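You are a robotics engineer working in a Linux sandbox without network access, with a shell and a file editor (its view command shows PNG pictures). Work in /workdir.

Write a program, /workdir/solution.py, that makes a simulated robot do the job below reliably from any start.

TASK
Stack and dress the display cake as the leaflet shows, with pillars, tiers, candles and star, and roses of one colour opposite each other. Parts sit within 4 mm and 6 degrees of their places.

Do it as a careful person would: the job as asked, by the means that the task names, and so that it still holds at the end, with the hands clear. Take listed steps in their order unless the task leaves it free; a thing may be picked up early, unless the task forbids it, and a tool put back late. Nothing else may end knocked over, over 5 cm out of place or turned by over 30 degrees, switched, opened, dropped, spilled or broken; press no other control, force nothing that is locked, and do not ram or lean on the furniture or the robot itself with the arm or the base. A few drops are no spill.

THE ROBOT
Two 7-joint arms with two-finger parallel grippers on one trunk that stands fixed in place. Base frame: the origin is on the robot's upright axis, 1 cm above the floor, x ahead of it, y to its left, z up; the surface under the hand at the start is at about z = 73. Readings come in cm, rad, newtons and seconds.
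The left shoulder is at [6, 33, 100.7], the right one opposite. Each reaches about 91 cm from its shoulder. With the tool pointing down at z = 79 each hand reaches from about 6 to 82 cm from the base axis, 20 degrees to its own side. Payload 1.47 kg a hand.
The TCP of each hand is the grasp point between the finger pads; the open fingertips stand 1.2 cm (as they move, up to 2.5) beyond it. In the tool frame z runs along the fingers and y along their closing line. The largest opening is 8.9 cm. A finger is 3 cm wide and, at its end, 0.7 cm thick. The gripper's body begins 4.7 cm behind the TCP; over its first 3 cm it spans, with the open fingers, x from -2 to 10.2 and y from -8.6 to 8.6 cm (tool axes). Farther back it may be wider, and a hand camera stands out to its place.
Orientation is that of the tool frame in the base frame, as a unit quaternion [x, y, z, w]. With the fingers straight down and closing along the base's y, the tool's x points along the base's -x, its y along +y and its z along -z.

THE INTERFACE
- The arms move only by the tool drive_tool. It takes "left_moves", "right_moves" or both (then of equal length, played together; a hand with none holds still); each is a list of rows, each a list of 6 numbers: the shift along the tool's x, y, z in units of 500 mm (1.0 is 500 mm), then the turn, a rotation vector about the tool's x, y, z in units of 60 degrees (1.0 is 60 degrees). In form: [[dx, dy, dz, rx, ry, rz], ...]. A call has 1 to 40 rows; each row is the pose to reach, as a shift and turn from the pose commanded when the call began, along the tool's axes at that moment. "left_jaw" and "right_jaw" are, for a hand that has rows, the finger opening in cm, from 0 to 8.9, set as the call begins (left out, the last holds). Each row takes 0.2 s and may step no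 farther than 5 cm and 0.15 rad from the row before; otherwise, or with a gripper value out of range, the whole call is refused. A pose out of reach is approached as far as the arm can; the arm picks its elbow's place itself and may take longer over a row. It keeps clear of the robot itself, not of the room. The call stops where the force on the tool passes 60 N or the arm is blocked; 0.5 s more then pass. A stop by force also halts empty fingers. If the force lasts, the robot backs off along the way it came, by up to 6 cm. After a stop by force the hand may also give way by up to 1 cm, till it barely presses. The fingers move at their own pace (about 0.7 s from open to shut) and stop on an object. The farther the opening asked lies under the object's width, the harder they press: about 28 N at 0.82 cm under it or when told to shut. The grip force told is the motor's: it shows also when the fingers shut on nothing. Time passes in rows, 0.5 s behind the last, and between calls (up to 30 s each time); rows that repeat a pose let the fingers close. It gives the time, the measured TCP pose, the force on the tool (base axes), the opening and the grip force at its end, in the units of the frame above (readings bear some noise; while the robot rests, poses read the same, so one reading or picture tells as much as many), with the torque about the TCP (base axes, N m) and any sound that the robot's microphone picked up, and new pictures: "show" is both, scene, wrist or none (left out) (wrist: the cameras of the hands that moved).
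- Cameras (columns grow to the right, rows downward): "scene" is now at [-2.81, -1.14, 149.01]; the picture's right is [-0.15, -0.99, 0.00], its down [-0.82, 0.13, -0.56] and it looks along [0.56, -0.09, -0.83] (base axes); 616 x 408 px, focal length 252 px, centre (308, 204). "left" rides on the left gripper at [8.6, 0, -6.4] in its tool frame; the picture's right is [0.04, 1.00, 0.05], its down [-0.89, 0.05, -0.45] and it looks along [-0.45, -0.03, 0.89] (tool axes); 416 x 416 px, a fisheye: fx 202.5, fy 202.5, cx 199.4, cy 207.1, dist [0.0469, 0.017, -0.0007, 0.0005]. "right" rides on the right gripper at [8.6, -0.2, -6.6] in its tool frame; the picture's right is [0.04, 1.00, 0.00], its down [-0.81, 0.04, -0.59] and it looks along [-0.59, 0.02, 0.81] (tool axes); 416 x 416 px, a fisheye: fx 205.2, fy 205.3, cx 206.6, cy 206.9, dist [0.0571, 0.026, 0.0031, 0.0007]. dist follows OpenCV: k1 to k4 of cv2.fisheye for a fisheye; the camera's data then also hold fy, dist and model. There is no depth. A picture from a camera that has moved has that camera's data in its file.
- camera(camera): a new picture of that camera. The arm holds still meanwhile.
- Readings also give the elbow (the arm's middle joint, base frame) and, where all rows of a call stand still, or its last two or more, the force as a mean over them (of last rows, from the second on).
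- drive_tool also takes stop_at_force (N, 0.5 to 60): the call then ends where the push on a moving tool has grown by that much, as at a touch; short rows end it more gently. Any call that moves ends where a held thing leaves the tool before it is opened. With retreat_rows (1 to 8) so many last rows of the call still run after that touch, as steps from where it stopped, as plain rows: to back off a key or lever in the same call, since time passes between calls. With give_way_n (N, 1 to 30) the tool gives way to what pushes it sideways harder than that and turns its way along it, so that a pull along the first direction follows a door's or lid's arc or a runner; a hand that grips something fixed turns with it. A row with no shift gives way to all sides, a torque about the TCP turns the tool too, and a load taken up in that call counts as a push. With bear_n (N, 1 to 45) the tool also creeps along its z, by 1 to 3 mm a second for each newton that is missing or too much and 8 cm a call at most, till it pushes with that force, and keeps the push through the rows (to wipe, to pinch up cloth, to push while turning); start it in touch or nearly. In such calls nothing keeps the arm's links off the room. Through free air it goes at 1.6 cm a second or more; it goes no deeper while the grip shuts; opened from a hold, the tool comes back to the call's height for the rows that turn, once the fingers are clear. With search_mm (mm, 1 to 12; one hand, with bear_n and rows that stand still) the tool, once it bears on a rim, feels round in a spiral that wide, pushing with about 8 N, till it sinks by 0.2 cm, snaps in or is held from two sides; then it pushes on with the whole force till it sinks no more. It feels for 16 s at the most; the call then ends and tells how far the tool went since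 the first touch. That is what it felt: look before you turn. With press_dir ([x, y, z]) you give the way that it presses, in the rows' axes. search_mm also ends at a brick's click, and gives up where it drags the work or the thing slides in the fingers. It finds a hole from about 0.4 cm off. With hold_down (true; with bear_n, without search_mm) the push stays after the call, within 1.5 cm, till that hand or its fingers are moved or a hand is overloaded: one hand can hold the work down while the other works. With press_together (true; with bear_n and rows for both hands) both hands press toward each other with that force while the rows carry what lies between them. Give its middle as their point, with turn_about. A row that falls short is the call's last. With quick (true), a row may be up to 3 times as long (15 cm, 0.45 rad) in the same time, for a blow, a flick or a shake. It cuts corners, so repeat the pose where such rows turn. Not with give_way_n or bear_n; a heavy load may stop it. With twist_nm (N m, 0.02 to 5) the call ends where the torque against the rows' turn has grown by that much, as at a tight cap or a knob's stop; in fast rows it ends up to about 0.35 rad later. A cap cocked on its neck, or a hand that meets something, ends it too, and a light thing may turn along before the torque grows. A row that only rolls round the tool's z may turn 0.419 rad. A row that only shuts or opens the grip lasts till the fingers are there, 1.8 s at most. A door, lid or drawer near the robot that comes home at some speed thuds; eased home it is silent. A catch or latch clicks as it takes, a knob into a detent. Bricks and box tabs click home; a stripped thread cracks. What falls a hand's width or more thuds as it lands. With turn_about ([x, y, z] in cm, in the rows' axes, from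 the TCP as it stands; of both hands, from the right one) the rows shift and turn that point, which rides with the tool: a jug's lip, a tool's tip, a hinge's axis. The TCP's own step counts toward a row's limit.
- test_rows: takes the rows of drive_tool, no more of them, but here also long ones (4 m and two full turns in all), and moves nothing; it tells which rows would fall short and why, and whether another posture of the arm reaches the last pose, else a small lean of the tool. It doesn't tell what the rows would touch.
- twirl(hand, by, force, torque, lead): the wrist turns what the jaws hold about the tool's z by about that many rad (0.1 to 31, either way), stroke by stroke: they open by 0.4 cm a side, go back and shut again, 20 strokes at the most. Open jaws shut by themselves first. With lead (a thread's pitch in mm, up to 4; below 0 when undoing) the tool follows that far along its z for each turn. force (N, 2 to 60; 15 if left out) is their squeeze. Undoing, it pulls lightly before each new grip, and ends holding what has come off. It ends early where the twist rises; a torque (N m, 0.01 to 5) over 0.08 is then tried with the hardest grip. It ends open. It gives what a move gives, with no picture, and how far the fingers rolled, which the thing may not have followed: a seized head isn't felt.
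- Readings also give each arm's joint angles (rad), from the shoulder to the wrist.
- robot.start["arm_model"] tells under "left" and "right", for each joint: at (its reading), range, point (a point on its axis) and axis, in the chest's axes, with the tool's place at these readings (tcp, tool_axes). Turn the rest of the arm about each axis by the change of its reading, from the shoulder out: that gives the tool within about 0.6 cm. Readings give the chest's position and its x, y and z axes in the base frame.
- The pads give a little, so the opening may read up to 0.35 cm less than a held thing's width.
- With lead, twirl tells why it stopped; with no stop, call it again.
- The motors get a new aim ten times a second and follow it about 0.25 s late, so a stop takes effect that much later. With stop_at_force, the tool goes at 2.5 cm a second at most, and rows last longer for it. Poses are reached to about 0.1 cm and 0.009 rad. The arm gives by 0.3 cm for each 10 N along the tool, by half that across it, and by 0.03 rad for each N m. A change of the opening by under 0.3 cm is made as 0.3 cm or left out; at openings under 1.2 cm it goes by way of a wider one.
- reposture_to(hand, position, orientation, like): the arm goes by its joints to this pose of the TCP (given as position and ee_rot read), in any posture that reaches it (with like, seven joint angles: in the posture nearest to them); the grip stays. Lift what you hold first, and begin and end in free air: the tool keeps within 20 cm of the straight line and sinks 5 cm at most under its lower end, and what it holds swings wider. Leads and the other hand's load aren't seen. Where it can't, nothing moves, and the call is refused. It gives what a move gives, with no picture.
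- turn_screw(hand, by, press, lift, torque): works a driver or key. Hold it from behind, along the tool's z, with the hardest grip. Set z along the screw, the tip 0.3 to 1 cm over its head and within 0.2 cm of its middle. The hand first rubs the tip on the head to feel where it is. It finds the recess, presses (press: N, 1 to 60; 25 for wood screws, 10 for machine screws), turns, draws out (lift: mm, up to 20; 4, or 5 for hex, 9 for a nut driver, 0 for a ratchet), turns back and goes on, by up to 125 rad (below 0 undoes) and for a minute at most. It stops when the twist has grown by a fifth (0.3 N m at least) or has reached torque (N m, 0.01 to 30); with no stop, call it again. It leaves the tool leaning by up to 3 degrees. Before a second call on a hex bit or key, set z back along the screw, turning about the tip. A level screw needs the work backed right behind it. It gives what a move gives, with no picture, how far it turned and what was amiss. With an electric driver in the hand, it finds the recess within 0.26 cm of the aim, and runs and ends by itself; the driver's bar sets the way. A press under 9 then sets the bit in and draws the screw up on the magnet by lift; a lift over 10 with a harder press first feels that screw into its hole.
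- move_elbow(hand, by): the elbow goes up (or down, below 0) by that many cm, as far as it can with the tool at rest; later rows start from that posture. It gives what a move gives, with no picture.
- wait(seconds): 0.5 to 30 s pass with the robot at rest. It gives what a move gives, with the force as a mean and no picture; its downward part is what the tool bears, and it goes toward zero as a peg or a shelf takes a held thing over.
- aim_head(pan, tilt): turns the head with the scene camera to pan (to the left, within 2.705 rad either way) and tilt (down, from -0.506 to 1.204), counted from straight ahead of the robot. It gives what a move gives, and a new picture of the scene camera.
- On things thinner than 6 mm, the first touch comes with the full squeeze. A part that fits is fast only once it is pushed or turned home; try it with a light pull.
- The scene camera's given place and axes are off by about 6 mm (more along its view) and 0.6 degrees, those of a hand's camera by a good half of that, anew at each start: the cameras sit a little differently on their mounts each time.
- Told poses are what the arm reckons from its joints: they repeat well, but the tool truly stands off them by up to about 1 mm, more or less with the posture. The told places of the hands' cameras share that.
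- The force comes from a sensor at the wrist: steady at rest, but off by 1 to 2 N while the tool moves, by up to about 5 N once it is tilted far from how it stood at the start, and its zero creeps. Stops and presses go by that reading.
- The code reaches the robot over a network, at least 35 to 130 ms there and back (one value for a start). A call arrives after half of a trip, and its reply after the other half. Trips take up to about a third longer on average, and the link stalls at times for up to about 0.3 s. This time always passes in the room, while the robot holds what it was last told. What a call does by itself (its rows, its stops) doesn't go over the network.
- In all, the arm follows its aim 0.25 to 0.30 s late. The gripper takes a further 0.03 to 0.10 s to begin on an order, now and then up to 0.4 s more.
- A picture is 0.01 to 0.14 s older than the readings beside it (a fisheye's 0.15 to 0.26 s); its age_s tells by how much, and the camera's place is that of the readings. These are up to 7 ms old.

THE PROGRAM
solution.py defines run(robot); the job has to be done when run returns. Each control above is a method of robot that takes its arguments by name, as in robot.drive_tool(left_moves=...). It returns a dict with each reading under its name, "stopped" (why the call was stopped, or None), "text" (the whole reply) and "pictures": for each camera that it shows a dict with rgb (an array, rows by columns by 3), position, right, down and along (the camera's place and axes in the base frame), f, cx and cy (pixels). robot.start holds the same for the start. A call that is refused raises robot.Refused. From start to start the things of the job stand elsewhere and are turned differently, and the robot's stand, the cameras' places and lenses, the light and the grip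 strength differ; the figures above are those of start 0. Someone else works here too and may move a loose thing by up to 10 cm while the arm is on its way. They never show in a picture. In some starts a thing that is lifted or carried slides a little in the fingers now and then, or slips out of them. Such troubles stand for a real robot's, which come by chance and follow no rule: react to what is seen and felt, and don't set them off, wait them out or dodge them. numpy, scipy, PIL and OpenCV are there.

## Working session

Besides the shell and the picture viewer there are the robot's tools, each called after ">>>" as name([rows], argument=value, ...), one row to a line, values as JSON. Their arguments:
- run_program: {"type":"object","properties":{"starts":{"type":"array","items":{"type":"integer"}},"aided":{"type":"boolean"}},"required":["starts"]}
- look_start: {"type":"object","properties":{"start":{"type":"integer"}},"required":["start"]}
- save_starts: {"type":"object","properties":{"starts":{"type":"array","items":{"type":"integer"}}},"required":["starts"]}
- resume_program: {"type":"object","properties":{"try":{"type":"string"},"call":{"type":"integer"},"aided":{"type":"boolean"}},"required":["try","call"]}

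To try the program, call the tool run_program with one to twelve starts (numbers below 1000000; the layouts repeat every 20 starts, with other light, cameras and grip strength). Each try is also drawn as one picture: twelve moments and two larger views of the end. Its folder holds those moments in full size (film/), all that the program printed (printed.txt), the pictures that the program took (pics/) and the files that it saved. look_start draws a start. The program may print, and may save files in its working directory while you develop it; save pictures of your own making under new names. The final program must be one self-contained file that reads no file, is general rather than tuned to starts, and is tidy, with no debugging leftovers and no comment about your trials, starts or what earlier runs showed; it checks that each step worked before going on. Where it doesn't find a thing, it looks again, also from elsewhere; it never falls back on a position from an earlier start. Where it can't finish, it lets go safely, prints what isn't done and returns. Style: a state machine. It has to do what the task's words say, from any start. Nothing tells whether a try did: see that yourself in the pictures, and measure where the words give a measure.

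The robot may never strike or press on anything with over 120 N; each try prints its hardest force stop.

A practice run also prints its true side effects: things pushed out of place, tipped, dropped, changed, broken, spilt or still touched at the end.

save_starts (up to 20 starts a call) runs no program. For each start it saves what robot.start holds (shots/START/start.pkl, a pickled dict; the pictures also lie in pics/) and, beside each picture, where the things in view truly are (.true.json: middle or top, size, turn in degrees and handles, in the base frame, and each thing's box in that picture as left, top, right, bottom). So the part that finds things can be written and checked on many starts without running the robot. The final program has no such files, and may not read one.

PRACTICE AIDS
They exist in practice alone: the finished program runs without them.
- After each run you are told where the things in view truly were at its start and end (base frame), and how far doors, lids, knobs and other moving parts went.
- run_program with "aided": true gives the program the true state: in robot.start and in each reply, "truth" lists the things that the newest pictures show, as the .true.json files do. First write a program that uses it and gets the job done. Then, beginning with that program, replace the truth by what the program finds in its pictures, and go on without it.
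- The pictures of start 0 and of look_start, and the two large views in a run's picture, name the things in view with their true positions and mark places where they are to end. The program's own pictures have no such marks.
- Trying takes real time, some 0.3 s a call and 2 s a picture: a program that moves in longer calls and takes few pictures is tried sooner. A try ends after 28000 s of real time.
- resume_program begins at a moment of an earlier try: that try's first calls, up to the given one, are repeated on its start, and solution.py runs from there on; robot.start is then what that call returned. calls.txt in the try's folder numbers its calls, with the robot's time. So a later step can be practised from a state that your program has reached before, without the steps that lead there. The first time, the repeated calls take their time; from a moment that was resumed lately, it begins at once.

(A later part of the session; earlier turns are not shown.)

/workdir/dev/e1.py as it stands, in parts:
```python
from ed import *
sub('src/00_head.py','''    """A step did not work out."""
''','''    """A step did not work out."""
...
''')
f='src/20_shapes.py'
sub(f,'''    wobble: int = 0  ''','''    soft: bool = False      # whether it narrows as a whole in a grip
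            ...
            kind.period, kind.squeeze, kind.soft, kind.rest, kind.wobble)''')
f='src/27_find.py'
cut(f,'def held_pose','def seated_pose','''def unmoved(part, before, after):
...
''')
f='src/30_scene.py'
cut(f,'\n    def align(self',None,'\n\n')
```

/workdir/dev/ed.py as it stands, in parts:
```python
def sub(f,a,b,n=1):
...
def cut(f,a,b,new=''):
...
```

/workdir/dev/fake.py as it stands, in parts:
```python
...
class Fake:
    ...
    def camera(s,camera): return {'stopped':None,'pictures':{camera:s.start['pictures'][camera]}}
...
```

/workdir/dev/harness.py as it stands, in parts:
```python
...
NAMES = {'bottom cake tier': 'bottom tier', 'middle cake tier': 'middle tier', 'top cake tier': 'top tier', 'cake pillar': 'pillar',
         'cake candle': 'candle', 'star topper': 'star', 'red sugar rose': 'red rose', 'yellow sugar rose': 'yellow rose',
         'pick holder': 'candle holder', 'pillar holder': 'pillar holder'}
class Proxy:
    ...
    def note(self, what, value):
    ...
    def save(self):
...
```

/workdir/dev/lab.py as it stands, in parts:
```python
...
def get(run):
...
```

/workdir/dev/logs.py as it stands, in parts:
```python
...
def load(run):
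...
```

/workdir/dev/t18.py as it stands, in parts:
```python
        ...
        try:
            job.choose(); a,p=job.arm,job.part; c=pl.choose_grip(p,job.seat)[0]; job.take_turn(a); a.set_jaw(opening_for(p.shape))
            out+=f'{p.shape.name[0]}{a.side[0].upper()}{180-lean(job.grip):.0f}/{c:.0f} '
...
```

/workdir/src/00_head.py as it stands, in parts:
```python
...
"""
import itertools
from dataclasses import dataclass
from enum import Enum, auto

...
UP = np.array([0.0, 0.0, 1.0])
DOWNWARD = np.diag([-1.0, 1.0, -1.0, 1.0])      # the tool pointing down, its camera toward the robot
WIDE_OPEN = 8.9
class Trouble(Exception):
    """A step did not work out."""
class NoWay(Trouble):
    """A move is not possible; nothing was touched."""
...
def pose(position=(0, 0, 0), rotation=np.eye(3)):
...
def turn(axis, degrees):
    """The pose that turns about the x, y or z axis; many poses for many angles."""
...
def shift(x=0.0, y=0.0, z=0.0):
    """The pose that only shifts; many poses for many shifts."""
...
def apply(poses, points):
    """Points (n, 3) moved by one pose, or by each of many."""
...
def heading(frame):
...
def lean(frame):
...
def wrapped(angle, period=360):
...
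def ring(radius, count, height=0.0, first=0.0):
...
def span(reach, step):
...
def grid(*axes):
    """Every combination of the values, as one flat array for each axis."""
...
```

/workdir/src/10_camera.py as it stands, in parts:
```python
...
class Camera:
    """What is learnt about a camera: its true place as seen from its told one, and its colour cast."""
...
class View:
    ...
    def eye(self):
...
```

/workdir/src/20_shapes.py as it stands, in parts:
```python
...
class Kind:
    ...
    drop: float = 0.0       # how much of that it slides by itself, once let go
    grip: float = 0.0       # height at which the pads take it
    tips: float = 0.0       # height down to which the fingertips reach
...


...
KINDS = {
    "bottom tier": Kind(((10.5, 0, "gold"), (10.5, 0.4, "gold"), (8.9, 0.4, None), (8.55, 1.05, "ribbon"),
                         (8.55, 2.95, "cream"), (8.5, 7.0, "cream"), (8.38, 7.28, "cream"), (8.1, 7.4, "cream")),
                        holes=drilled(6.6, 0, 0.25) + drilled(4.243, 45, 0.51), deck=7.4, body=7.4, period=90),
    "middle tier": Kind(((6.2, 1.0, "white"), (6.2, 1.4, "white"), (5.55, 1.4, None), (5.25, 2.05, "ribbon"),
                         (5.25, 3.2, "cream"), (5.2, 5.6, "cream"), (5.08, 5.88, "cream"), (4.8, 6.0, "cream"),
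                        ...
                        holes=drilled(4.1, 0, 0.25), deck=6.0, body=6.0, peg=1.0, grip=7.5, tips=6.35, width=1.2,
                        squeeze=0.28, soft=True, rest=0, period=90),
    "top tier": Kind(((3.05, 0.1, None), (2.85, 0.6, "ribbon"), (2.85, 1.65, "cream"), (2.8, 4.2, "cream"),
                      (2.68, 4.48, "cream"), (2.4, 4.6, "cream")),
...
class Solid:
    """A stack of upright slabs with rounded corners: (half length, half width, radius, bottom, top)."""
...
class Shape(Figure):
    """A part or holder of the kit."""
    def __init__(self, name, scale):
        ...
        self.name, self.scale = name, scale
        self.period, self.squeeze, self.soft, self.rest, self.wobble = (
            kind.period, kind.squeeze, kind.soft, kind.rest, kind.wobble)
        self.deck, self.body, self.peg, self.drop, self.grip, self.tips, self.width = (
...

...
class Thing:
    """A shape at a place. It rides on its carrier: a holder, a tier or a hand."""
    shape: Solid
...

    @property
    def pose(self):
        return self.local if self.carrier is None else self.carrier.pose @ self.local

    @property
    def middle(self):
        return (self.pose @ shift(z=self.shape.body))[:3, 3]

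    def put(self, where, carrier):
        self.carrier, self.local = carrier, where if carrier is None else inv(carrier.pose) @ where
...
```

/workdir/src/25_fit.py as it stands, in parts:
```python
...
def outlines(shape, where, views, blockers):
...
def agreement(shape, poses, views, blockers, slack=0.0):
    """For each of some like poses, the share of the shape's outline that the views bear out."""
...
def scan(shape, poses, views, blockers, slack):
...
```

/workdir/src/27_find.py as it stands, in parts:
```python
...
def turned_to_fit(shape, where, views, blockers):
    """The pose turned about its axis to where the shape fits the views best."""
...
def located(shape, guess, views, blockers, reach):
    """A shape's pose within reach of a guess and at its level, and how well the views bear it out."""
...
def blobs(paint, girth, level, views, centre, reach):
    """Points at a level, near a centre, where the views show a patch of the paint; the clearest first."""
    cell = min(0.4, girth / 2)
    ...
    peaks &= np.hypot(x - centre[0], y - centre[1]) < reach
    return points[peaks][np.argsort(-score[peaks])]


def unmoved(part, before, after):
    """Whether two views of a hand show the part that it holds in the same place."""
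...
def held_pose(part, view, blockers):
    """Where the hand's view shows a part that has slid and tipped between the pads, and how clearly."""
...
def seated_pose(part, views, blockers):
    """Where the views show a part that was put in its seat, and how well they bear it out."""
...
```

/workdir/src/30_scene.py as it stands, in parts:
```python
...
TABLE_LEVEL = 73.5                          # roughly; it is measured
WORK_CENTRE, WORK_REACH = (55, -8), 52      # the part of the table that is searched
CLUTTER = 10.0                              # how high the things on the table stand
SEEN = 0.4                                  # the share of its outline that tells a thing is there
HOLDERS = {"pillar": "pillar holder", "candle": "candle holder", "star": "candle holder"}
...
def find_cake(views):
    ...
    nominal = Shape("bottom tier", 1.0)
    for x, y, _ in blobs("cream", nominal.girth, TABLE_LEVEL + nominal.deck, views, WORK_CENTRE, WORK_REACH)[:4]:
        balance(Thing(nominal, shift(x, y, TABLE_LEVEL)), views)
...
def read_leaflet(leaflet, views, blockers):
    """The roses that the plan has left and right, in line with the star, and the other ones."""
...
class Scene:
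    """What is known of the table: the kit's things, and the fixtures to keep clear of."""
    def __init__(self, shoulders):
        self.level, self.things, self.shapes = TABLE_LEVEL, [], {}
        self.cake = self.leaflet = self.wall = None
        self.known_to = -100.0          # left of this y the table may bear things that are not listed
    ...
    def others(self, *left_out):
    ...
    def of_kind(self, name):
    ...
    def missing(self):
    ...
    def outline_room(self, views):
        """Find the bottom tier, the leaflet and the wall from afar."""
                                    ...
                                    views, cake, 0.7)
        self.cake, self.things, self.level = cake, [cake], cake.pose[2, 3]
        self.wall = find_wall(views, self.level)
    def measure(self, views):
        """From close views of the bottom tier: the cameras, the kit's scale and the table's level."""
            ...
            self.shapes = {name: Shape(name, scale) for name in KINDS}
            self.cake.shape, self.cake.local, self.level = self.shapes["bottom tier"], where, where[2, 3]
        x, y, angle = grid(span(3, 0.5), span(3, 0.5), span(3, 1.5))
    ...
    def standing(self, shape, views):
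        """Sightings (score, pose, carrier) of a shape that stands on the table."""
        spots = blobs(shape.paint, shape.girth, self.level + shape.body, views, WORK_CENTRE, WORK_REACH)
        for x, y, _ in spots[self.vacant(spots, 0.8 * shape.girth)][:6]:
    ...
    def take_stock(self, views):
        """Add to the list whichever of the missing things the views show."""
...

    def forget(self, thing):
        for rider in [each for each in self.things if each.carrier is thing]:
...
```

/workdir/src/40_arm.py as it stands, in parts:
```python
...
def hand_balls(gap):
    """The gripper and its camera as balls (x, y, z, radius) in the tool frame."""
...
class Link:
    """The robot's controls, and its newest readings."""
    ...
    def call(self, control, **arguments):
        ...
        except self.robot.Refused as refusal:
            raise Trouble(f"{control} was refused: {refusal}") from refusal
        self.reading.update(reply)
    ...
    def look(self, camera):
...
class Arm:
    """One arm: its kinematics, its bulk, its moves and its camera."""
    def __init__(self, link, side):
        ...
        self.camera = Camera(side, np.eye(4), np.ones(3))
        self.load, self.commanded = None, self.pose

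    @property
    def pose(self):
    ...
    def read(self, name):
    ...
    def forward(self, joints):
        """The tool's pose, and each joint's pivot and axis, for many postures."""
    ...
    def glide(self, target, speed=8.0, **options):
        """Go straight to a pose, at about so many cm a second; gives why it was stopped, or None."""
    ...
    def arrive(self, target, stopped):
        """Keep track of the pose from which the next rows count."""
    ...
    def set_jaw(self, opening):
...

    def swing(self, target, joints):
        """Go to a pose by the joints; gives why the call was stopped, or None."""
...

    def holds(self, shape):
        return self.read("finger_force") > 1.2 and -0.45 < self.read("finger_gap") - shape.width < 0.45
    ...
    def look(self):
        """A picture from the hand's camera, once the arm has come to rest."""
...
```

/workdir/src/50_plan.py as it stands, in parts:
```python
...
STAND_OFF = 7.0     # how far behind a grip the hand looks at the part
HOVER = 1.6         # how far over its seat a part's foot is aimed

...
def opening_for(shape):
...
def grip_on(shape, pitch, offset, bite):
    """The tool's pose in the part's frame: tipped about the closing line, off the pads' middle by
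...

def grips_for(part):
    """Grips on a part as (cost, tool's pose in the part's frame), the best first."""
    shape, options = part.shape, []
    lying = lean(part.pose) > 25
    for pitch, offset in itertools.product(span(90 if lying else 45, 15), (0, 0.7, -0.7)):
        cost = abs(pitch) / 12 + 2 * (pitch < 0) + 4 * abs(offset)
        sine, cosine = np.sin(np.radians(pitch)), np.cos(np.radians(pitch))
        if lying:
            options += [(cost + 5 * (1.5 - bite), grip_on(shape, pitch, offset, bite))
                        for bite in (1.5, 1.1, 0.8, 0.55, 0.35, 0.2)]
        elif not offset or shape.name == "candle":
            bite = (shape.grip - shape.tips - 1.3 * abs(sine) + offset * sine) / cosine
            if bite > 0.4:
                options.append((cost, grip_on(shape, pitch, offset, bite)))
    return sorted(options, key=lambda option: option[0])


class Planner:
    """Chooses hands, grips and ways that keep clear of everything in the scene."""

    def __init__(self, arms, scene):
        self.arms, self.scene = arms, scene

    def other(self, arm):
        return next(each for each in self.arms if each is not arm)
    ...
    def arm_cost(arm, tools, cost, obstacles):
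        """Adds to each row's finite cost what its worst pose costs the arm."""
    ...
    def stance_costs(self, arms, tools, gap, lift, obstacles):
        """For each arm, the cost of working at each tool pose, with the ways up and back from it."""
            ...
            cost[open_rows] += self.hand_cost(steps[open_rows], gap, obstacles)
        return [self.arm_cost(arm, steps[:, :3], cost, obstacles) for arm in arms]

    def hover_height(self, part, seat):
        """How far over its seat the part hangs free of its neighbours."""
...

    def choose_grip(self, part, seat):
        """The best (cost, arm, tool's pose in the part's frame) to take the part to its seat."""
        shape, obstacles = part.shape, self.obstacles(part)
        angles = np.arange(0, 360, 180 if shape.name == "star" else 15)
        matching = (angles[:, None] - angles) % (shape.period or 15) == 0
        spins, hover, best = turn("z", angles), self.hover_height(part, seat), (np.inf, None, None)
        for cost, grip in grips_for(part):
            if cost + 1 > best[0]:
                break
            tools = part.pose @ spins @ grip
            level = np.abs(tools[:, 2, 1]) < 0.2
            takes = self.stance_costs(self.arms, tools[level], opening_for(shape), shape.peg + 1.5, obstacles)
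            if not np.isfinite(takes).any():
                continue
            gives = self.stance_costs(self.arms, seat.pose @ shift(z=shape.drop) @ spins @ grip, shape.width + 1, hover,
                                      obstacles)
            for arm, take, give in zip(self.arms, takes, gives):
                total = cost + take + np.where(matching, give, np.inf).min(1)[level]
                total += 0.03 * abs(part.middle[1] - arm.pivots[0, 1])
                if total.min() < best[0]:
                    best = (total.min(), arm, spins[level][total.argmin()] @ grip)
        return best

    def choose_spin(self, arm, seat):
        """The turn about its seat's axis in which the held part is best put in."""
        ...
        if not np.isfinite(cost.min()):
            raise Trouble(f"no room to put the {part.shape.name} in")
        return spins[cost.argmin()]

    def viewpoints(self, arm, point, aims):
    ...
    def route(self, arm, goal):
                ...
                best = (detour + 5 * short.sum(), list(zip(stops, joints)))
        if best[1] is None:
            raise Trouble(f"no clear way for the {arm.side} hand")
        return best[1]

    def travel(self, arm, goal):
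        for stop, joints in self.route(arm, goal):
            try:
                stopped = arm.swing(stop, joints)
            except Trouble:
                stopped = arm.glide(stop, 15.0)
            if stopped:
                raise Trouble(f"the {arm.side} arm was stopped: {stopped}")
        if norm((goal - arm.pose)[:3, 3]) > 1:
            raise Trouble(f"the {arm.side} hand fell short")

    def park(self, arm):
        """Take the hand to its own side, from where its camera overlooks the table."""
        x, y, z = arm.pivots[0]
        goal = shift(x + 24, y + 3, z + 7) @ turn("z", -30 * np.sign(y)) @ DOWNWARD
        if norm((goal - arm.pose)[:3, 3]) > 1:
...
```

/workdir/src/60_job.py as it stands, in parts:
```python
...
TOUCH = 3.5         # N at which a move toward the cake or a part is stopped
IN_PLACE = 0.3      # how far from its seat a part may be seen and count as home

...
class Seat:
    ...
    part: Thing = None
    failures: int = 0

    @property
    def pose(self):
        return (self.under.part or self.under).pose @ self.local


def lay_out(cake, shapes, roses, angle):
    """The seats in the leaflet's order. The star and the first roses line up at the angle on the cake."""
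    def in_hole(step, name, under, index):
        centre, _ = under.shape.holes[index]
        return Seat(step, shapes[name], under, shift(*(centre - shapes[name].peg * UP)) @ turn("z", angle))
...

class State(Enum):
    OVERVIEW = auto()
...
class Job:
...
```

```bash
cd /workdir/dev; cat > e2.py <<'E'
from ed import *
f='src/40_arm.py'
sub(f,'raise Trouble(f"{control} was refused','raise NoWay(f"{control} was refused')
sub(f,'''        self.load, self.commanded = None, self.pose
''','''        self.load, self.commanded = None, self.pose
        self.way_out = None             # where to go back to, while the hand is down among things
''')
cut(f,'    def swing(self','    def holds','''    def back_out(self):
        if self.way_out is not None:
            target, self.way_out = self.way_out, None
            if self.glide(target, 2.5, stop_at_force=15):
                raise Trouble(f"the {self.side} hand was stopped on its way out")

    def swing(self, target, joints, splits=2):
        """Go to a pose by the joints, in smaller parts if the robot will not do it in one."""
        orientation = Rotation.from_matrix(target[:3, :3]).as_quat().tolist()
        try:
            reply = self.link.call("reposture_to", hand=self.side, position=target[:3, 3].tolist(),
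                                   orientation=orientation, like=joints.tolist())
        except NoWay:
            if not splits:
                raise
            halfway = (self.read("joint angles") + joints) / 2
            self.swing(self.forward(halfway[None])[0][0], halfway, splits - 1)
            self.swing(target, joints, splits - 1)
            return
        if self.arrive(target, reply["stopped"]):
            raise Trouble(f"the {self.side} arm was {reply['stopped']}")
        if np.abs(self.read("joint angles") - joints).max() > 0.5:
            raise NoWay(f"the {self.side} arm took another posture")

''')
f='src/50_plan.py'
cut(f,'def grips_for','class Planner','''def grips_for(part):
    """Grips on a part as (cost, tool's pose in the part's frame), the best first."""
    shape, options = part.shape, []
    if lean(part.pose) > UPRIGHT:
        for pitch, offset, bite in itertools.product((-140, *span(120, 15)), span(1, 0.5), (1.5, 1.1, 0.8, 0.5, 0.3)):
            if -45 <= lean(part.pose) - abs(pitch) <= 65:
                cost = abs(pitch) / 12 + 2 * (pitch < 0) + 4 * offset ** 2 + 2.5 / bite
                options.append((cost, grip_on(shape, pitch, offset, bite)))
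    else:
        for pitch, offset, shallow in itertools.product(span(45, 15), span(0.7, 0.7), (0, 0.6)):
            sine, cosine = np.sin(np.radians(pitch)), np.cos(np.radians(pitch))
            bite = (shape.grip - shape.tips - shallow - 1.3 * abs(sine) + offset * sine) / cosine
            if bite > 0.4:
                cost = abs(pitch) / 12 + 2 * (pitch < 0) + 5 * abs(offset) + 20 * shallow
                options.append((cost, grip_on(shape, pitch, offset, bite)))
    return sorted(options, key=lambda option: option[0])


''')
sub(f,'''HOVER = 1.6 ''','''UPRIGHT = 25        # degrees of lean beyond which a part counts as fallen
HOVER = 1.6 ''')
sub(f,'''        self.arms, self.scene = arms, scene
''','''        self.arms, self.scene = arms, scene
        self.shunned = []       # (arm, tool pose) of what has been tried in vain
''')
sub(f,'''        return [self.arm_cost(arm, steps[:, :3], cost, obstacles) for arm in arms]
''','''        return [self.arm_cost(arm, steps[:, :3], cost + self.reluctance(arm, tools), obstacles) for arm in arms]

    def reluctance(self, arm, tools):
        """A cost for tool poses that are like ones tried in vain."""
        return sum(8.0 * (norm((tools - tool)[:, :3] * (1, 1, 1, 0.1), axis=(1, 2)) < 1.3)
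                   for which, tool in self.shunned if which is arm)
''')
cut(f,'    def choose_grip','    def choose_spin','''    def choose_grip(self, part, seat):
        """The best (cost, arm, tool's pose in the part's frame) to take the part, and to bring it to the seat if any."""
        shape, obstacles, best = part.shape, self.obstacles(part), (np.inf, None, None)
        angles = np.arange(0, 360, 180 if shape.name == "star" else 15)
        spins, matching = turn("z", angles), (angles[:, None] - angles) % (shape.period or 15) == 0
        for cost, grip in grips_for(part):
            if cost + 1 > best[0]:
                break
            tools = part.pose @ spins @ grip
            level = np.abs(tools[:, 2, 1]) < 0.2
            totals = self.stance_costs(self.arms, tools[level], opening_for(shape), shape.peg + 1.5, obstacles)
            if not np.isfinite(totals).any():
                continue
            if seat:
                gives = self.stance_costs(self.arms, seat.pose @ shift(z=shape.drop) @ spins @ grip, shape.width + 1,
                                          self.hover_height(part, seat), obstacles)
                totals = [take + np.where(matching, give, np.inf).min(1)[level] for take, give in zip(totals, gives)]
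            for arm, total in zip(self.arms, totals):
                total += cost + 0.03 * abs(part.middle[1] - arm.pivots[0, 1])
                if total.min() < best[0]:
                    best = (total.min(), arm, spins[level][total.argmin()] @ grip)
        return best

''')
sub(f,'''            raise Trouble(f"no room to put the {part.shape.name} in")
        return spins[cost.argmin()]
''','''            raise NoWay(f"no room to put the {part.shape.name} in")
        return spins[cost.argmin()]

    def choose_rest(self, arm):
        """The tool's pose that sets the held part down on a free spot of the table, as near as may be to how it rests."""
        part, obstacles, level = arm.load, self.obstacles(arm.load), self.scene.level
        spots = self.scene.cake.pose[:3, 3] + np.vstack([ring(radius, 24) for radius in (18, 23)])
        room = np.min([thing.distance(spots + UP) for thing in obstacles if thing is not self.scene.table], 0)
        spin, tilt = grid(np.arange(0, 360, 30), span(65, 5))
        tools = turn("z", spin) @ turn("y", tilt) @ DOWNWARD
        tools = inv(shift(*(tools @ part.local @ shift(z=part.shape.height / 2))[:, :3, 3].T)) @ tools
        balls = hand_balls(part.shape.width + 1)
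        part_low = apply(tools @ part.local, part.shape.points)[..., 2].min(1) - part.shape.profile[0, 1]
        hand_low = (apply(tools, balls[:, :3])[..., 2] - 1.3 * balls[:, 3]).min(1)
        tools = shift(z=0.1 - np.minimum(part_low, hand_low)) @ tools
        unrest = 0.5 * np.abs(lean(tools @ part.local) - part.shape.rest) + 6 * np.maximum(part_low - hand_low, 0)
        tools, unrest = (each[unrest < unrest.min() + 8] for each in (tools, unrest))
        for spot in spots[np.argsort(-room)[:12]]:
            cost, = self.stance_costs([arm], shift(*spot) @ tools, part.shape.width + 1, 2 * HOVER, obstacles)
            if np.isfinite(cost).any():
                return shift(*spot) @ tools[np.argmin(cost + unrest)]
        raise NoWay(f"no room to set the {part.shape.name} down")
''')
sub(f,'raise Trouble(f"no clear way','raise NoWay(f"no clear way')
sub(f,'''        if best[1] is None:
''','''        if best[1] is None:
            self.shunned.append((arm, goal))
''')
cut(f,'    def travel',None,'''    def travel(self, arm, goal):
        if norm(goal - arm.commanded) > 0.01:
            for stop, joints in self.route(arm, goal):
                arm.swing(stop, joints)

    def park(self, arm, away_from=None):
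        """Take the hand to its own side, from where its camera overlooks the table; high up if that is near a point."""
        x, y, z = arm.pivots[0]
        goal = shift(x + 24, y + 3, z + 7) @ turn("z", -30 * np.sign(y)) @ DOWNWARD
        if away_from is not None and norm(away_from[:2] - goal[:2, 3]) < 24:
            goal = shift(z=28) @ goal
        self.travel(arm, goal)


''')
f='src/30_scene.py'
sub(f,'''        self.level, self.things, self.shapes = TABLE_LEVEL, [], {}
''','''        self.things, self.shapes = [], {}
        self.table = Thing(Solid((200, 200, 0, -100, 0)), shift(z=TABLE_LEVEL))
''')
sub(f,'''    @property
    def fixtures(self):
        result = self.trunk + [Thing(Solid((200, 200, 0, 0, self.level)), shift()),
                               Thing(Solid((200, 100, 0, 0, self.level + CLUTTER)), shift(y=self.known_to + 100))]
''','''    @property
    def level(self):
        return self.table.pose[2, 3]

    @property
    def fixtures(self):
        unknown = Thing(Solid((200, 100, 0, -100, CLUTTER)), shift(y=self.known_to + 100), self.table)
        result = [*self.trunk, self.table, unknown]
''')
sub(f,'''self.cake, self.things, self.level = cake, [cake], cake.pose[2, 3]''','''self.cake, self.things, self.table.local = cake, [cake], shift(z=cake.pose[2, 3])''')
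sub(f,'''self.cake.shape, self.cake.local, self.level = self.shapes["bottom tier"], where, where[2, 3]''','''self.cake.shape, self.cake.local, self.table.local = self.shapes["bottom tier"], where, shift(z=where[2, 3])''')
cut(f,'    def forget(self',None,'''    def suspects(self, name, views):
        """Points on the table, or on what stands on it, where a fallen part may be; the likeliest first."""
        shape, found = self.shapes[name], []
        floors = [(self.level, WORK_CENTRE, WORK_REACH)]
        floors += [(thing.pose[2, 3] + thing.shape.deck, thing.middle, thing.shape.radius + 1)
                   for thing in self.things if thing.shape.girth > 2]
        for level, centre, reach in floors:
            spots, scores = blobs(shape.paint, shape.girth, level + shape.girth, views, centre, reach)
            found += [pair for pair, free in zip(zip(scores, spots), self.vacant(spots, 0.1)) if free][:6]
        return [spot for _, spot in sorted(found, key=lambda pair: -pair[0])]

    def pick_out(self, name, spot, views):
        """Add a part to the list if these close views show it near the spot, however it lies."""
        shape = self.shapes[name]
        where, score = tumbled(shape, spot, views, self.things, self.things + [self.table])
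        if score > SEEN:
            self.things.append(Thing(shape, where))
        return score > SEEN

    def forget(self, thing):
        for rider in [each for each in self.things if each.carrier is thing]:
            self.forget(rider)
        self.things.remove(thing)

    def track(self, thing, views):
        """Bring a thing's pose up to date; false if the views do not show it where it was."""
        where, score = located(thing.shape, thing.pose, views, self.others(thing), 0.5)
        if score > SEEN:
            thing.put(where, thing.carrier)
        return score > SEEN

    def follow_cake(self, views):
        """Bring the cake's pose up to date, also if it has been pushed some way."""
        cake = self.cake
        if not self.track(cake, views):
            where = scan(cake.shape, shift(*grid(span(12, 0.6), span(12, 0.6))) @ cake.pose, views, [], 0.5)
            where, score = located(cake.shape, where, views, [], 0.6)
            if score < SEEN / 2:
                raise Trouble("the cake is not to be seen")
            cake.local = where
            cake.local = turned_to_fit(cake.shape, where, views, self.others(cake))
            self.track(cake, views)


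''')
sub(f,'''for x, y, _ in blobs("cream", nominal.girth, TABLE_LEVEL + nominal.deck, views, WORK_CENTRE, WORK_REACH)[:4]:''','''spots, _ = blobs("cream", nominal.girth, TABLE_LEVEL + nominal.deck, views, WORK_CENTRE, WORK_REACH)
    for x, y, _ in spots[:4]:''')
sub(f,'spots = blobs(shape.paint, shape.girth, self.level + shape.body','spots, _ = blobs(shape.paint, shape.girth, self.level + shape.body')
f='src/27_find.py'
sub(f,'''where the views show a patch of the paint; the clearest first."""''','''where the views show a patch of the paint, and how clearly; the best first."""''')
sub(f,'''    return points[peaks][np.argsort(-score[peaks])]
''','''    order = np.argsort(-score[peaks])
    return points[peaks][order], score[peaks][order]


def tumbled(shape, spot, views, blockers, solids):
    return shift(*spot), 0.0
''')
f='src/60_job.py'
cut(f,'class State(Enum)',None,'''def probe_offsets(count=19, spacing=0.28):
    """Places to try around a hole that was missed, as shifts along and across the hand's view; the likeliest first."""
    along, across = grid(span(4, 1), span(3, 1))
    x, y = spacing * (along + across % 2 / 2), spacing * across * np.sqrt(0.75)
    return shift(x, y)[np.argsort(np.hypot(x, 1.4 * y), kind="stable")[:count]]


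class State(Enum):
    OVERVIEW = auto()
    SURVEY = auto()
    CHOOSE = auto()
    INSPECT = auto()
    SEARCH = auto()
    LOCATE = auto()
    GRASP = auto()
    CARRY = auto()
    AIM = auto()
    INSERT = auto()
    RELEASE = auto()
    VERIFY = auto()
    SET_DOWN = auto()
    RECOVER = auto()
    FINISH = auto()
    DONE = auto()


class Job:
    """The state machine. Each state is a method that does one step and gives the next state."""

    def __init__(self, robot):
        self.link = Link(robot)
        self.arms = [Arm(self.link, side) for side in ("left", "right")]
        self.head = Camera("scene", np.eye(4), np.ones(3))
        self.scene = Scene([arm.pivots[1] for arm in self.arms])
        self.planner = Planner(self.arms, self.scene)
        self.seats = []
        self.troubles = 0               # since the last part went home
        self.inspected = 2              # the leaflet's step before which the cake was last found in order
        self.last_known = None          # where to begin looking for a lost part
        self.arm = self.arms[0]
        self.seat = self.part = self.grip = self.spin = self.held_view = self.probes = None

    def run(self):
        state = State.OVERVIEW
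        while state is not State.DONE:
            state = self.step(state)

    def step(self, state):
        try:
            return getattr(self, state.name.lower())()
        except Trouble as trouble:
            print(f"{state.name.lower()}: {trouble}")
            self.troubles += 1
            return State.RECOVER if self.troubles < PATIENCE else State.FINISH

    # Helpers of the states.

    def views_of(self, arm, point, aims):
        """Pictures of a point from those viewpoints that the hand can get to."""
        self.planner.park(self.planner.other(arm), point)
        if arm.read("finger_gap") < WIDE_OPEN - 0.5 and not arm.load:
            self.planner.travel(arm, shift(z=4) @ arm.pose)
            arm.set_jaw(WIDE_OPEN)
        views = []
        for tool in self.planner.viewpoints(arm, point, aims):
            with suppress(NoWay):
                self.planner.travel(arm, tool)
                views.append(arm.look())
        return views

    def table_views(self, arm):
        """Pictures of this hand's side of the table; from other places after each trouble."""
        x, y, _ = self.scene.cake.middle
        side, sway = np.sign(arm.pivots[0, 1]), min(self.troubles, 3) * ring(2, 5)[2 * self.troubles % 5]
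        spots = [(x + ahead, y - 4 + side * aside, self.scene.level) for ahead, aside in ((12, 26), (-3, 30), (-16, 20))]
        return [view for spot in spots for view in self.views_of(arm, spot + sway, [(1, 0, 20)])]

    def close_views(self, point):
        """Some pictures of a point from unlike sides, and from as near as there is room."""
        views = []
        for distance, arm in itertools.product((10, 18), self.arms[::1 if point[1] > 0 else -1]):
            if len(views) < 3:
                views += self.views_of(arm, point, [(2, 0, distance)] * 4)
        return views

    def lose(self, thing):
        """Strike a thing off the list, so that it is searched for."""
        self.last_known = thing.middle
        self.scene.forget(thing)
        for seat in self.seats:
            if seat.part not in self.scene.things:
                seat.part = None

    def confirm(self, part):
        """Look at the part that is to be taken."""
        if not self.scene.track(part, [self.arm.look()]):
            self.planner.shunned.append((self.arm, self.arm.pose))
            self.lose(part.carrier or part)
            raise Trouble(f"the {part.shape.name} is no longer where it was")

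    def tool_over_seat(self, height):
        return self.seat.pose @ shift(z=height) @ self.spin @ inv(self.part.local)

    def hover(self):
        return self.tool_over_seat(self.planner.hover_height(self.part, self.seat))

    def let_go(self, where, carrier):
        arm, part = self.arm, self.arm.load
        arm.set_jaw(part.shape.width + 1)
        part.put(where, carrier)
        arm.load, arm.way_out = None, arm.pose @ shift(z=-STAND_OFF)
        arm.back_out()

    # The states.

    def overview(self):
        """Find the cake, the leaflet and the wall from afar."""
        for arm in self.arms:
            self.planner.park(arm)
        self.link.call("aim_head", pan=-0.15 + 0.1 * wrapped(self.troubles, 3), tilt=0.92)
        self.scene.outline_room([arm.look() for arm in self.arms] + [self.link.look(self.head)])
        return State.SURVEY

    def survey(self):
        """Calibrate on the cake, list the parts and read the leaflet."""
        scene, views = self.scene, []
        for arm in self.arms:
            views += self.views_of(arm, scene.cake.middle, CALIBRATION_AIMS) + self.table_views(arm)
        scene.measure(views)
        scene.take_stock(views)
        roses = read_leaflet(scene.leaflet, views, scene.things)
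        across = 90 * round((90 - heading(scene.cake.pose)) / 90)
        self.seats = lay_out(scene.cake, scene.shapes, roses, across)
        return State.CHOOSE

    def choose(self):
        """Pick the next seat, and the part, hand and grip for it."""
        if self.scene.missing():
            return State.SEARCH
        vacant = [seat for seat in self.seats if seat.part is None]
        step = vacant[0].step if vacant else self.seats[-1].step + 1
        if vacant:
            seats = sorted((seat for seat in vacant if seat.step == step), key=lambda seat: -seat.pose[0, 3])
            loose = self.scene.others(*(seat.part for seat in self.seats))
            self.seat, self.part, self.arm, self.grip = self.planner.choose_errand(seats, loose)
        if step != self.inspected:
            self.inspected = step
            return State.INSPECT
        return State.LOCATE if vacant else State.FINISH

    def inspect(self):
        """Look the cake over: where it stands, and that it still bears all that was put on."""
        scene, arm = self.scene, self.arm
        tiers = [scene.cake] + [seat.part for seat in self.seats if seat.part and seat.shape.soft]
        views = self.views_of(arm, tiers[-1].middle, [(3, 0, 10)] * 2) if not arm.load else []
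        views += self.views_of(arm, tiers[-1].middle, [(2, 0, 18)] * (4 - len(views)))
        scene.follow_cake(views)
        for part in [seat.part for seat in self.seats if seat.part]:
            if part in tiers:
                scene.track(part, views)
            if absent(part, views, scene.others(part)):
                self.lose(part)
                raise Trouble(f"the {part.shape.name} is not in its seat")
        return State.CARRY if arm.load else State.CHOOSE

    def search(self):
        """Look for what is missing: first standing as it should, then fallen over."""
        scene, views = self.scene, []
        for arm in self.arms:
            views += self.views_of(arm, scene.cake.middle, [(2, 0, 26)] * 2) + self.table_views(arm)
        scene.follow_cake(views)
        scene.take_stock(views)
        for name in scene.missing():
            for spot in [] if name in HOLDERS.values() else scene.suspects(name, views)[:4]:
                if scene.pick_out(name, spot, self.close_views(spot)):
                    break
        if scene.missing():
            raise Trouble(f"not found: {', '.join(scene.missing())}")
        return State.CHOOSE

    def locate(self):
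        """Bring the hand over the part and see just where that is."""
        arm, tool = self.arm, self.part.pose @ self.grip @ shift(z=-STAND_OFF)
        self.planner.park(self.planner.other(arm), tool[:3, 3])
        arm.set_jaw(opening_for(self.part.shape))
        self.planner.travel(arm, tool)
        self.confirm(self.part)
        return State.GRASP

    def grasp(self):
        """Go down, centre the fingers on the part, take it and lift it."""
        arm, part, shape = self.arm, self.part, self.part.shape
        arm.way_out = part.pose @ self.grip @ shift(z=-STAND_OFF)
        arm.glide(arm.way_out)
        if arm.glide(part.pose @ self.grip, 2.5, stop_at_force=2 * TOUCH):
            self.planner.shunned.append((arm, arm.pose))
            raise Trouble(f"the hand met something on its way to the {shape.name}")
        self.confirm(part)
        arm.glide(part.pose @ self.grip, 1.0)
        arm.set_jaw(shape.width - shape.squeeze)
        if not arm.holds(shape):
            self.planner.shunned.append((arm, arm.pose))
            raise Trouble(f"the fingers missed the {shape.name}")
        part.put(part.pose, arm)
        arm.load, arm.way_out = part, shift(z=shape.peg + 1.5) @ arm.pose
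        self.held_view, self.probes = arm.look(), list(probe_offsets())
        arm.back_out()
        return State.CARRY if self.seat else State.SET_DOWN

    def carry(self):
        """Bring the part over its seat."""
        self.spin = self.planner.choose_spin(self.arm, self.seat)
        self.planner.travel(self.arm, self.hover())
        return State.AIM

    def aim(self):
        """See just where the seat is, and whether the part has slid in the fingers."""
        arm, part, base = self.arm, self.part, self.seat.under.part
        view = arm.look()
        if not arm.holds(part.shape):
            raise Trouble(f"the {part.shape.name} has left the fingers")
        known = base.local
        if not self.scene.track(base, [view]):
            self.inspected = None
            raise Trouble(f"the {base.shape.name} is no longer where it was")
        if part.shape.soft and norm(base.local - known) < 0.4:
            base.local = known          # a tier in the hand hides too much of it to tell finer
        if unmoved(part, self.held_view, view):
            return State.INSERT
        where, _ = held_pose(part, view, self.scene.others(part))
        part.put(where, arm)
        self.held_view = view
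        return State.CARRY

    def insert(self):
        """Lower the part into its seat by touch; where it meets the rim, try a little beside."""
        arm, part, shape = self.arm, self.part, self.part.shape
        offset = shift(*(turn("z", heading(arm.pose @ turn("z", 90)) - 90) @ self.probes.pop(0))[:3, 3])
        arm.way_out = offset @ self.hover()
        arm.glide(arm.way_out, 3.0)
        tips = hand_balls(shape.width + 0.5)[:4]
        lowest = (apply(self.tool_over_seat(0), tips[:, :3])[:, 2] - tips[:, 3]).min()
        drop = max(self.seat.pose[2, 3] + shape.peg + 0.15 - lowest, 0) if shape.drop else 0
        for height, speed in ((shape.peg + 0.35, 1.5), (shape.peg - 0.5, 0.3), (drop + 0.2, 1.0), (drop, 0.3)):
            if arm.glide(offset @ self.tool_over_seat(max(height, drop)), speed, stop_at_force=TOUCH):
                break
        height = (inv(self.seat.pose) @ part.pose)[2, 3]
        if height < max(shape.peg - shape.entry, drop + 0.2) or not arm.holds(shape):
            return State.RELEASE
        arm.back_out()
        if not self.probes:
            raise Trouble(f"the {shape.name} does not go in")
        return State.AIM

    def release(self):
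        self.seat.part = self.part
        self.let_go(self.seat.pose, self.seat.under.part)
        return State.VERIFY

    def verify(self):
        """See that the part has gone home."""
        part = self.part
        where, score = seated_pose(part, [self.arm.look()], self.scene.others(part))
        self.checked = (where, score)
        if score < SEEN or not self.seat.suits(where):
            where, score = seated_pose(part, self.close_views(part.middle), self.scene.others(part))
            print("second look", self.checked[1], (self.checked[0] - self.seat.pose)[:3, 3], score, (where - self.seat.pose)[:3, 3])
        if score < SEEN or not self.seat.suits(where):
            self.lose(part)
            raise Trouble(f"the {part.shape.name} has not gone home")
        self.troubles, self.planner.shunned = 0, []
        return State.CHOOSE

    def set_down(self):
        """Lay the part on the table, to be taken anew."""
        arm = self.arm
        tool = self.planner.choose_rest(arm)
        self.planner.park(self.planner.other(arm), tool[:3, 3])
        self.planner.travel(arm, shift(z=2 * HOVER) @ tool)
        arm.glide(tool, 1.0, stop_at_force=TOUCH)
        self.let_go(self.part.pose, None)
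        self.lose(self.part)
        raise Trouble(f"the {self.part.shape.name} had to be set down")

    def recover(self):
        """Get the hand clear after a trouble, and go on from what it holds."""
        arm = self.arm
        if not self.seats:
            return State.OVERVIEW
        if arm.load and not arm.holds(arm.load.shape):
            self.lose(arm.load)
            arm.load = None
        if arm.way_out is not None and not arm.load:
            arm.set_jaw(max(self.part.shape.width + 1, arm.read("finger_gap")))
        arm.back_out()
        if not arm.load:
            return State.CHOOSE
        ready = self.seat and all(seat.part for seat in self.seats if seat.step < self.seat.step)
        if not ready or not self.probes or self.troubles % 4 == 0:
            return State.SET_DOWN
        return State.CARRY if self.inspected else State.INSPECT

    def finish(self):
        """Let go of anything still held, take the hands clear and tell what is not done."""
        with suppress(Trouble):
            self.recover()
        with suppress(Trouble):
            if self.arm.load:
                self.set_down()
        for arm in self.arms:
            with suppress(Trouble):
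                self.planner.park(arm)
        vacant = [seat.shape.name for seat in self.seats if seat.part is None] if self.seats else ["the whole job"]
        print("Not done: " + ", ".join(vacant) if vacant else "The cake is stacked and dressed.")
        return State.DONE


def run(robot):
    Job(robot).run()
''')
sub(f,'''    failures: int = 0
''','')
sub(f,'''        return (self.under.part or self.under).pose @ self.local
''','''        return (self.under.part or self.under).pose @ self.local

    def suits(self, where):
        """Whether a part at this pose is home."""
        error = inv(self.pose) @ where
        return norm(error[:3, 3]) < IN_PLACE and lean(error) < 6
''')
sub(f,'''IN_PLACE = 0.3 ''','''PATIENCE = 12       # troubles with one part after which the job is given up
IN_PLACE = 0.3 ''')
sub('src/00_head.py','import itertools\n','import itertools\nfrom contextlib import suppress\n')
f='src/50_plan.py'
sub(f,'''    def choose_spin''','''    def choose_errand(self, seats, parts):
        """The (seat, part, arm, grip) to go on with. With no seat, the part lies so that it has to be turned over first."""
        fallen = [part for part in parts if lean(part.pose) > UPRIGHT and any(seat.shape is part.shape for seat in seats)]
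        for seat, choice in [*((seat, fallen) for seat in (*seats, None)), *((seat, parts) for seat in seats)]:
            options = [(*self.choose_grip(part, seat), part) for part in choice if not seat or part.shape is seat.shape]
            cost, arm, grip, part = min(options, key=lambda option: option[0], default=(np.inf, None, None, None))
            if np.isfinite(cost):
                return seat, part, arm, grip
        raise NoWay(f"no hand can bring the {seats[0].shape.name} to its seat")

    def choose_spin''')
f='src/20_shapes.py'
sub(f,'''    grip: float = 0.0 ''','''    entry: float = 0.6      # how far it must have sunk to be let go
    grip: float = 0.0 ''')
sub(f,'''self.period, self.squeeze, self.soft, self.rest, self.wobble = (
            kind.period, kind.squeeze, kind.soft, kind.rest, kind.wobble)''','''self.period, self.entry, self.squeeze, self.soft, self.rest, self.wobble = (
            kind.period, kind.entry, kind.squeeze, kind.soft, kind.rest, kind.wobble)''')
sub(f,'squeeze=0.28, soft=True,','entry=-0.5, squeeze=0.28, soft=True,')
open('/workdir/src/27_find.py','a').write('''def absent(part, views, blockers):
    """Whether the views look upon much of the part's place and show next to nothing of it."""
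    length = sum(outline.weights.sum() for outline in outlines(part.shape, part.pose, views, blockers))
    poses = part.pose @ shift(*grid(span(0.2, 0.2), span(0.2, 0.2)))
    return length > 100 and agreement(part.shape, poses, views, blockers).max() < SEEN / 3


''')
E
python e2.py; cat > job_run.py <<'E'


class DevJob(Job):
    def snapshot(self):
        sc = self.scene
        return dict(things=[(t.shape.name, t.pose.copy(), getattr(t.carrier, 'side', None)) for t in sc.things],
                    part=sc.things.index(self.part) if self.part in sc.things else None, arm=self.arm and self.arm.side,
                    seat=self.seat and self.seat.pose, scale=sc.cake and sc.cake.shape.scale, level=sc.level, grip=self.grip,
                    checked=getattr(self, 'checked', None), time=_time.time())

    def step(self, state):
        px = self.link.robot
        px.tag = state.name.lower() + ' ' + (self.part.shape.name if self.part else '')
        before = self.part and self.part.local
        nxt = super().step(state)
        px.note('state', dict(self.snapshot(), state=state.name, next=nxt.name))
        if (state.name, nxt.name) == ('INSERT', 'AIM'):
            print('miss', len(px.log), self.part.shape.name[:3], end='; ')
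        if (state.name, nxt.name) == ('AIM', 'CARRY'):
            print('slid', len(px.log), self.part.shape.name[:3], np.round((self.part.local - before)[:3, 3], 2), end='; ')
        if state is State.SURVEY:
            px.note('cams', {'v': {a.side: (a.camera.mount, a.camera.gains) for a in self.arms}})
            sc = self.scene
            px.note('room', dict(leaflet=(sc.leaflet.pose, sc.leaflet.shape.extent[1]), wall=sc.wall, known_to=sc.known_to))
        return nxt

    def search(self):
        px, sc = self.link.robot, self.scene
        views, truth = [], []
        for arm in self.arms:
            views += self.views_of(arm, sc.cake.middle, [(2, 0, 26)] * 2)
            truth += px.truth
            views += self.table_views(arm)
            truth += px.truth
        sc.follow_cake(views)
        sc.take_stock(views)
        for t in truth:
            n = NAMES.get(t['name'])
            if n in sc.missing() and all(norm(x.pose[:2, 3] - t['centre'][:2]) > 1 for x in sc.of_kind(n)):
                print('LOST', n, t['centre'], t['tilt'])
                px.tag = 'close ' + n
                self.close_views(np.array(t['centre']))
                object.__setattr__(KINDS[n], 'count', KINDS[n].count - 1)
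                self.seats.remove(self.seat)
                if n in ('pillar', 'middle tier', 'top tier'):
                    return State.FINISH
        return State.FINISH if sc.missing() else State.CHOOSE


def run(robot):
    px = Proxy(robot)
    try:
        DevJob(px).run()
    except Exception:
        print(_tb.format_exc()[-700:])
    px.save()
E
cat >> lab.py <<'E'
_surveyed=surveyed
def surveyed(run):
    sc,V=_surveyed(run); sc.table=Thing(Solid((200,200,0,-100,0)),shift(z=sc.__dict__['level']))
    sc.shapes={n:Shape(n,sc.cake.shape.scale) for n in KINDS}
    for t in sc.things: t.shape=sc.shapes[t.shape.name]
    return sc,V
E
python - <<'E'
from ed import *
sub('dev/t18.py',"job.take_turn(a)","pl.park(pl.other(a),(p.pose@job.grip@shift(z=-STAND_OFF))[:3,3])")
E
cat both.sh; cd ..; ./build.sh harness job_run; cd dev; time ./both.sh t18.py | cut -c1-170
```

```text
#!/bin/bash
cd /workdir/dev; export OMP_NUM_THREADS=1 OPENBLAS_NUM_THREADS=1; s=$1; shift
python $s 0 "$@" > o0.txt 2>&1 & python $s 1 "$@" > o1.txt 2>&1; wait; cat o0.txt o1.txt | grep -v '\^\^\^' | cut -c1-260
1795 solution.py
0: yR0/6 rR0/6 rR15/7 yR0/26 pL0/0 pL0/1 pL0/1 pL0/1 mL0/0 tR0/1 cR0/6 cR0/5 cR0/5 cR0/6 sR0/1  19
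2: yR15/7 rR15/7 rR30/7 yR30/7 pL0/0 pL0/0 pL0/0 pL0/1 mL0/0 tL0/1 cR15/6 cR0/6 cR15/7 cR45/5 sR0/1  22
4: yR15/6 rR30/8 rR0/11 yR15/7 pL0/1 pL0/1 pL0/1 pL0/1 mL0/1 tR0/1 cR15/6 cR0/6 cR15/6 cR0/6 sR0/1  21
6: yR15/7 rR15/6 rR0/11 yR15/7 pR0/0 pR0/0 pR0/0 pR0/0 mR0/2 tR0/0 cL15/7 cR45/7 cL30/9 cL0/8 sL15/4  25
8: yL15/7 rR30/7 rR0/7 yR15/7 pL0/1 pL15/2 pL0/1 pL0/1 mR0/2 tR0/0 cR0/5 cR0/5 cR0/5 cR0/5 sR0/1  19
10: yR15/7 rR30/7 rR15/8 yR15/19 pR15/2 pR15/2 pR15/2 pR15/3 mL15/2 tL15/2 cL30/7 cL30/7 cL45/7 cL30/8 sL30/6  29
12: yR30/9 rR15/8 rR30/9 yR30/10 pL15/2 pL0/1 pL0/0 pL0/2 mL15/2 tR15/2 cR30/7 cR45/7 cR30/10 cR0/7 sR30/10  28
14: yR15/7 rR0/6 rR15/7 yR15/8 pL0/1 pR0/2 pR0/2 pL0/2 mR0/0 tR0/1 cL15/6 cL0/6 cL0/6 cR0/6 sL0/1  22
16: yR15/6 rL15/7 rR30/8 yR15/7 pR0/0 pR0/0 pR0/1 pR0/2 mL0/0 tL0/1 cL15/6 cL15/6 cL0/6 cL0/7 sL0/2  21
18: yR15/7 rR15/6 rR15/7 yR30/7 pL30/3 pL15/2 pL15/2 pL15/3 mR15/2 tR15/2 cR30/7 cR45/6 cR30/8 cR0/8 sR30/4  24
1: yR15/6 rR15/6 rL30/8 yR15/8 pL0/1 pR0/2 pL0/1 pL0/1 mL0/1 tR0/1 cR15/6 cR0/6 cR45/6 cR0/6 sR0/2  22
3: yR15/7 rR15/7 rR30/7 yR15/7 pL0/1 pL0/1 pL0/1 pL0/1 mL0/0 tR0/0 cR0/6 cR15/6 cR15/6 cR0/6 sR0/1  21
5: yR30/6 rR15/7 rR0/11 yL15/7 pL15/2 pL0/1 pL0/1 pL0/1 mR0/2 tR0/0 cR15/7 cR45/6 cR15/6 cL45/7 sR0/2  23
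7: yR30/7 rR0/6 rR30/8 yR30/9 pL0/0 pL0/0 pL0/0 pL0/1 mL0/1 tR0/2 cR0/5 cR0/5 cR0/6 cR0/5 sR0/1  20
9: yR15/7 rR30/7 rL15/7 yR15/7 pL0/0 pL0/1 pL0/0 pL0/1 mL0/0 tR0/1 cR15/6 cR0/6 cR0/6 cR0/7 sR0/2  22
11: yR0/6 rR0/6 rR15/7 yR0/6 pR0/0 pR0/0 pR0/0 pR0/0 mL0/1 tL0/2 cL0/5 cL0/5 cL0/5 cL0/5 sL0/1  18
13: yR30/7 rR15/7 rR0/9 yL30/8 pL0/0 pL0/1 pL0/0 pL0/1 mL0/0 tR0/1 cR0/5 cR0/6 cR0/6 cR0/6 sR0/1  20
15: yR15/7 rR15/6 rR30/7 yR30/7 pL0/1 pL0/1 pL0/1 pL0/1 mL0/1 tL0/1 cR0/6 cR15/6 cR45/6 cR15/6 sR0/1  24
17: yR30/9 rR15/6 rR0/8 yR0/10 pL30/3 pL30/3 pL15/2 pL30/3 mR0/1 tR0/1 cR15/5 cR15/6 cR0/5 cR0/5 sR15/5  22
19: yR15/6 rR15/7 rR30/7 yR0/7 pR0/0 pR0/0 pR0/0 pR0/0 mL0/1 tR0/1 cL15/6 cL45/6 cL15/7 cL45/6 sL15/3  21
real	3m53.748s
user	7m28.356s
sys	0m0.610s
```

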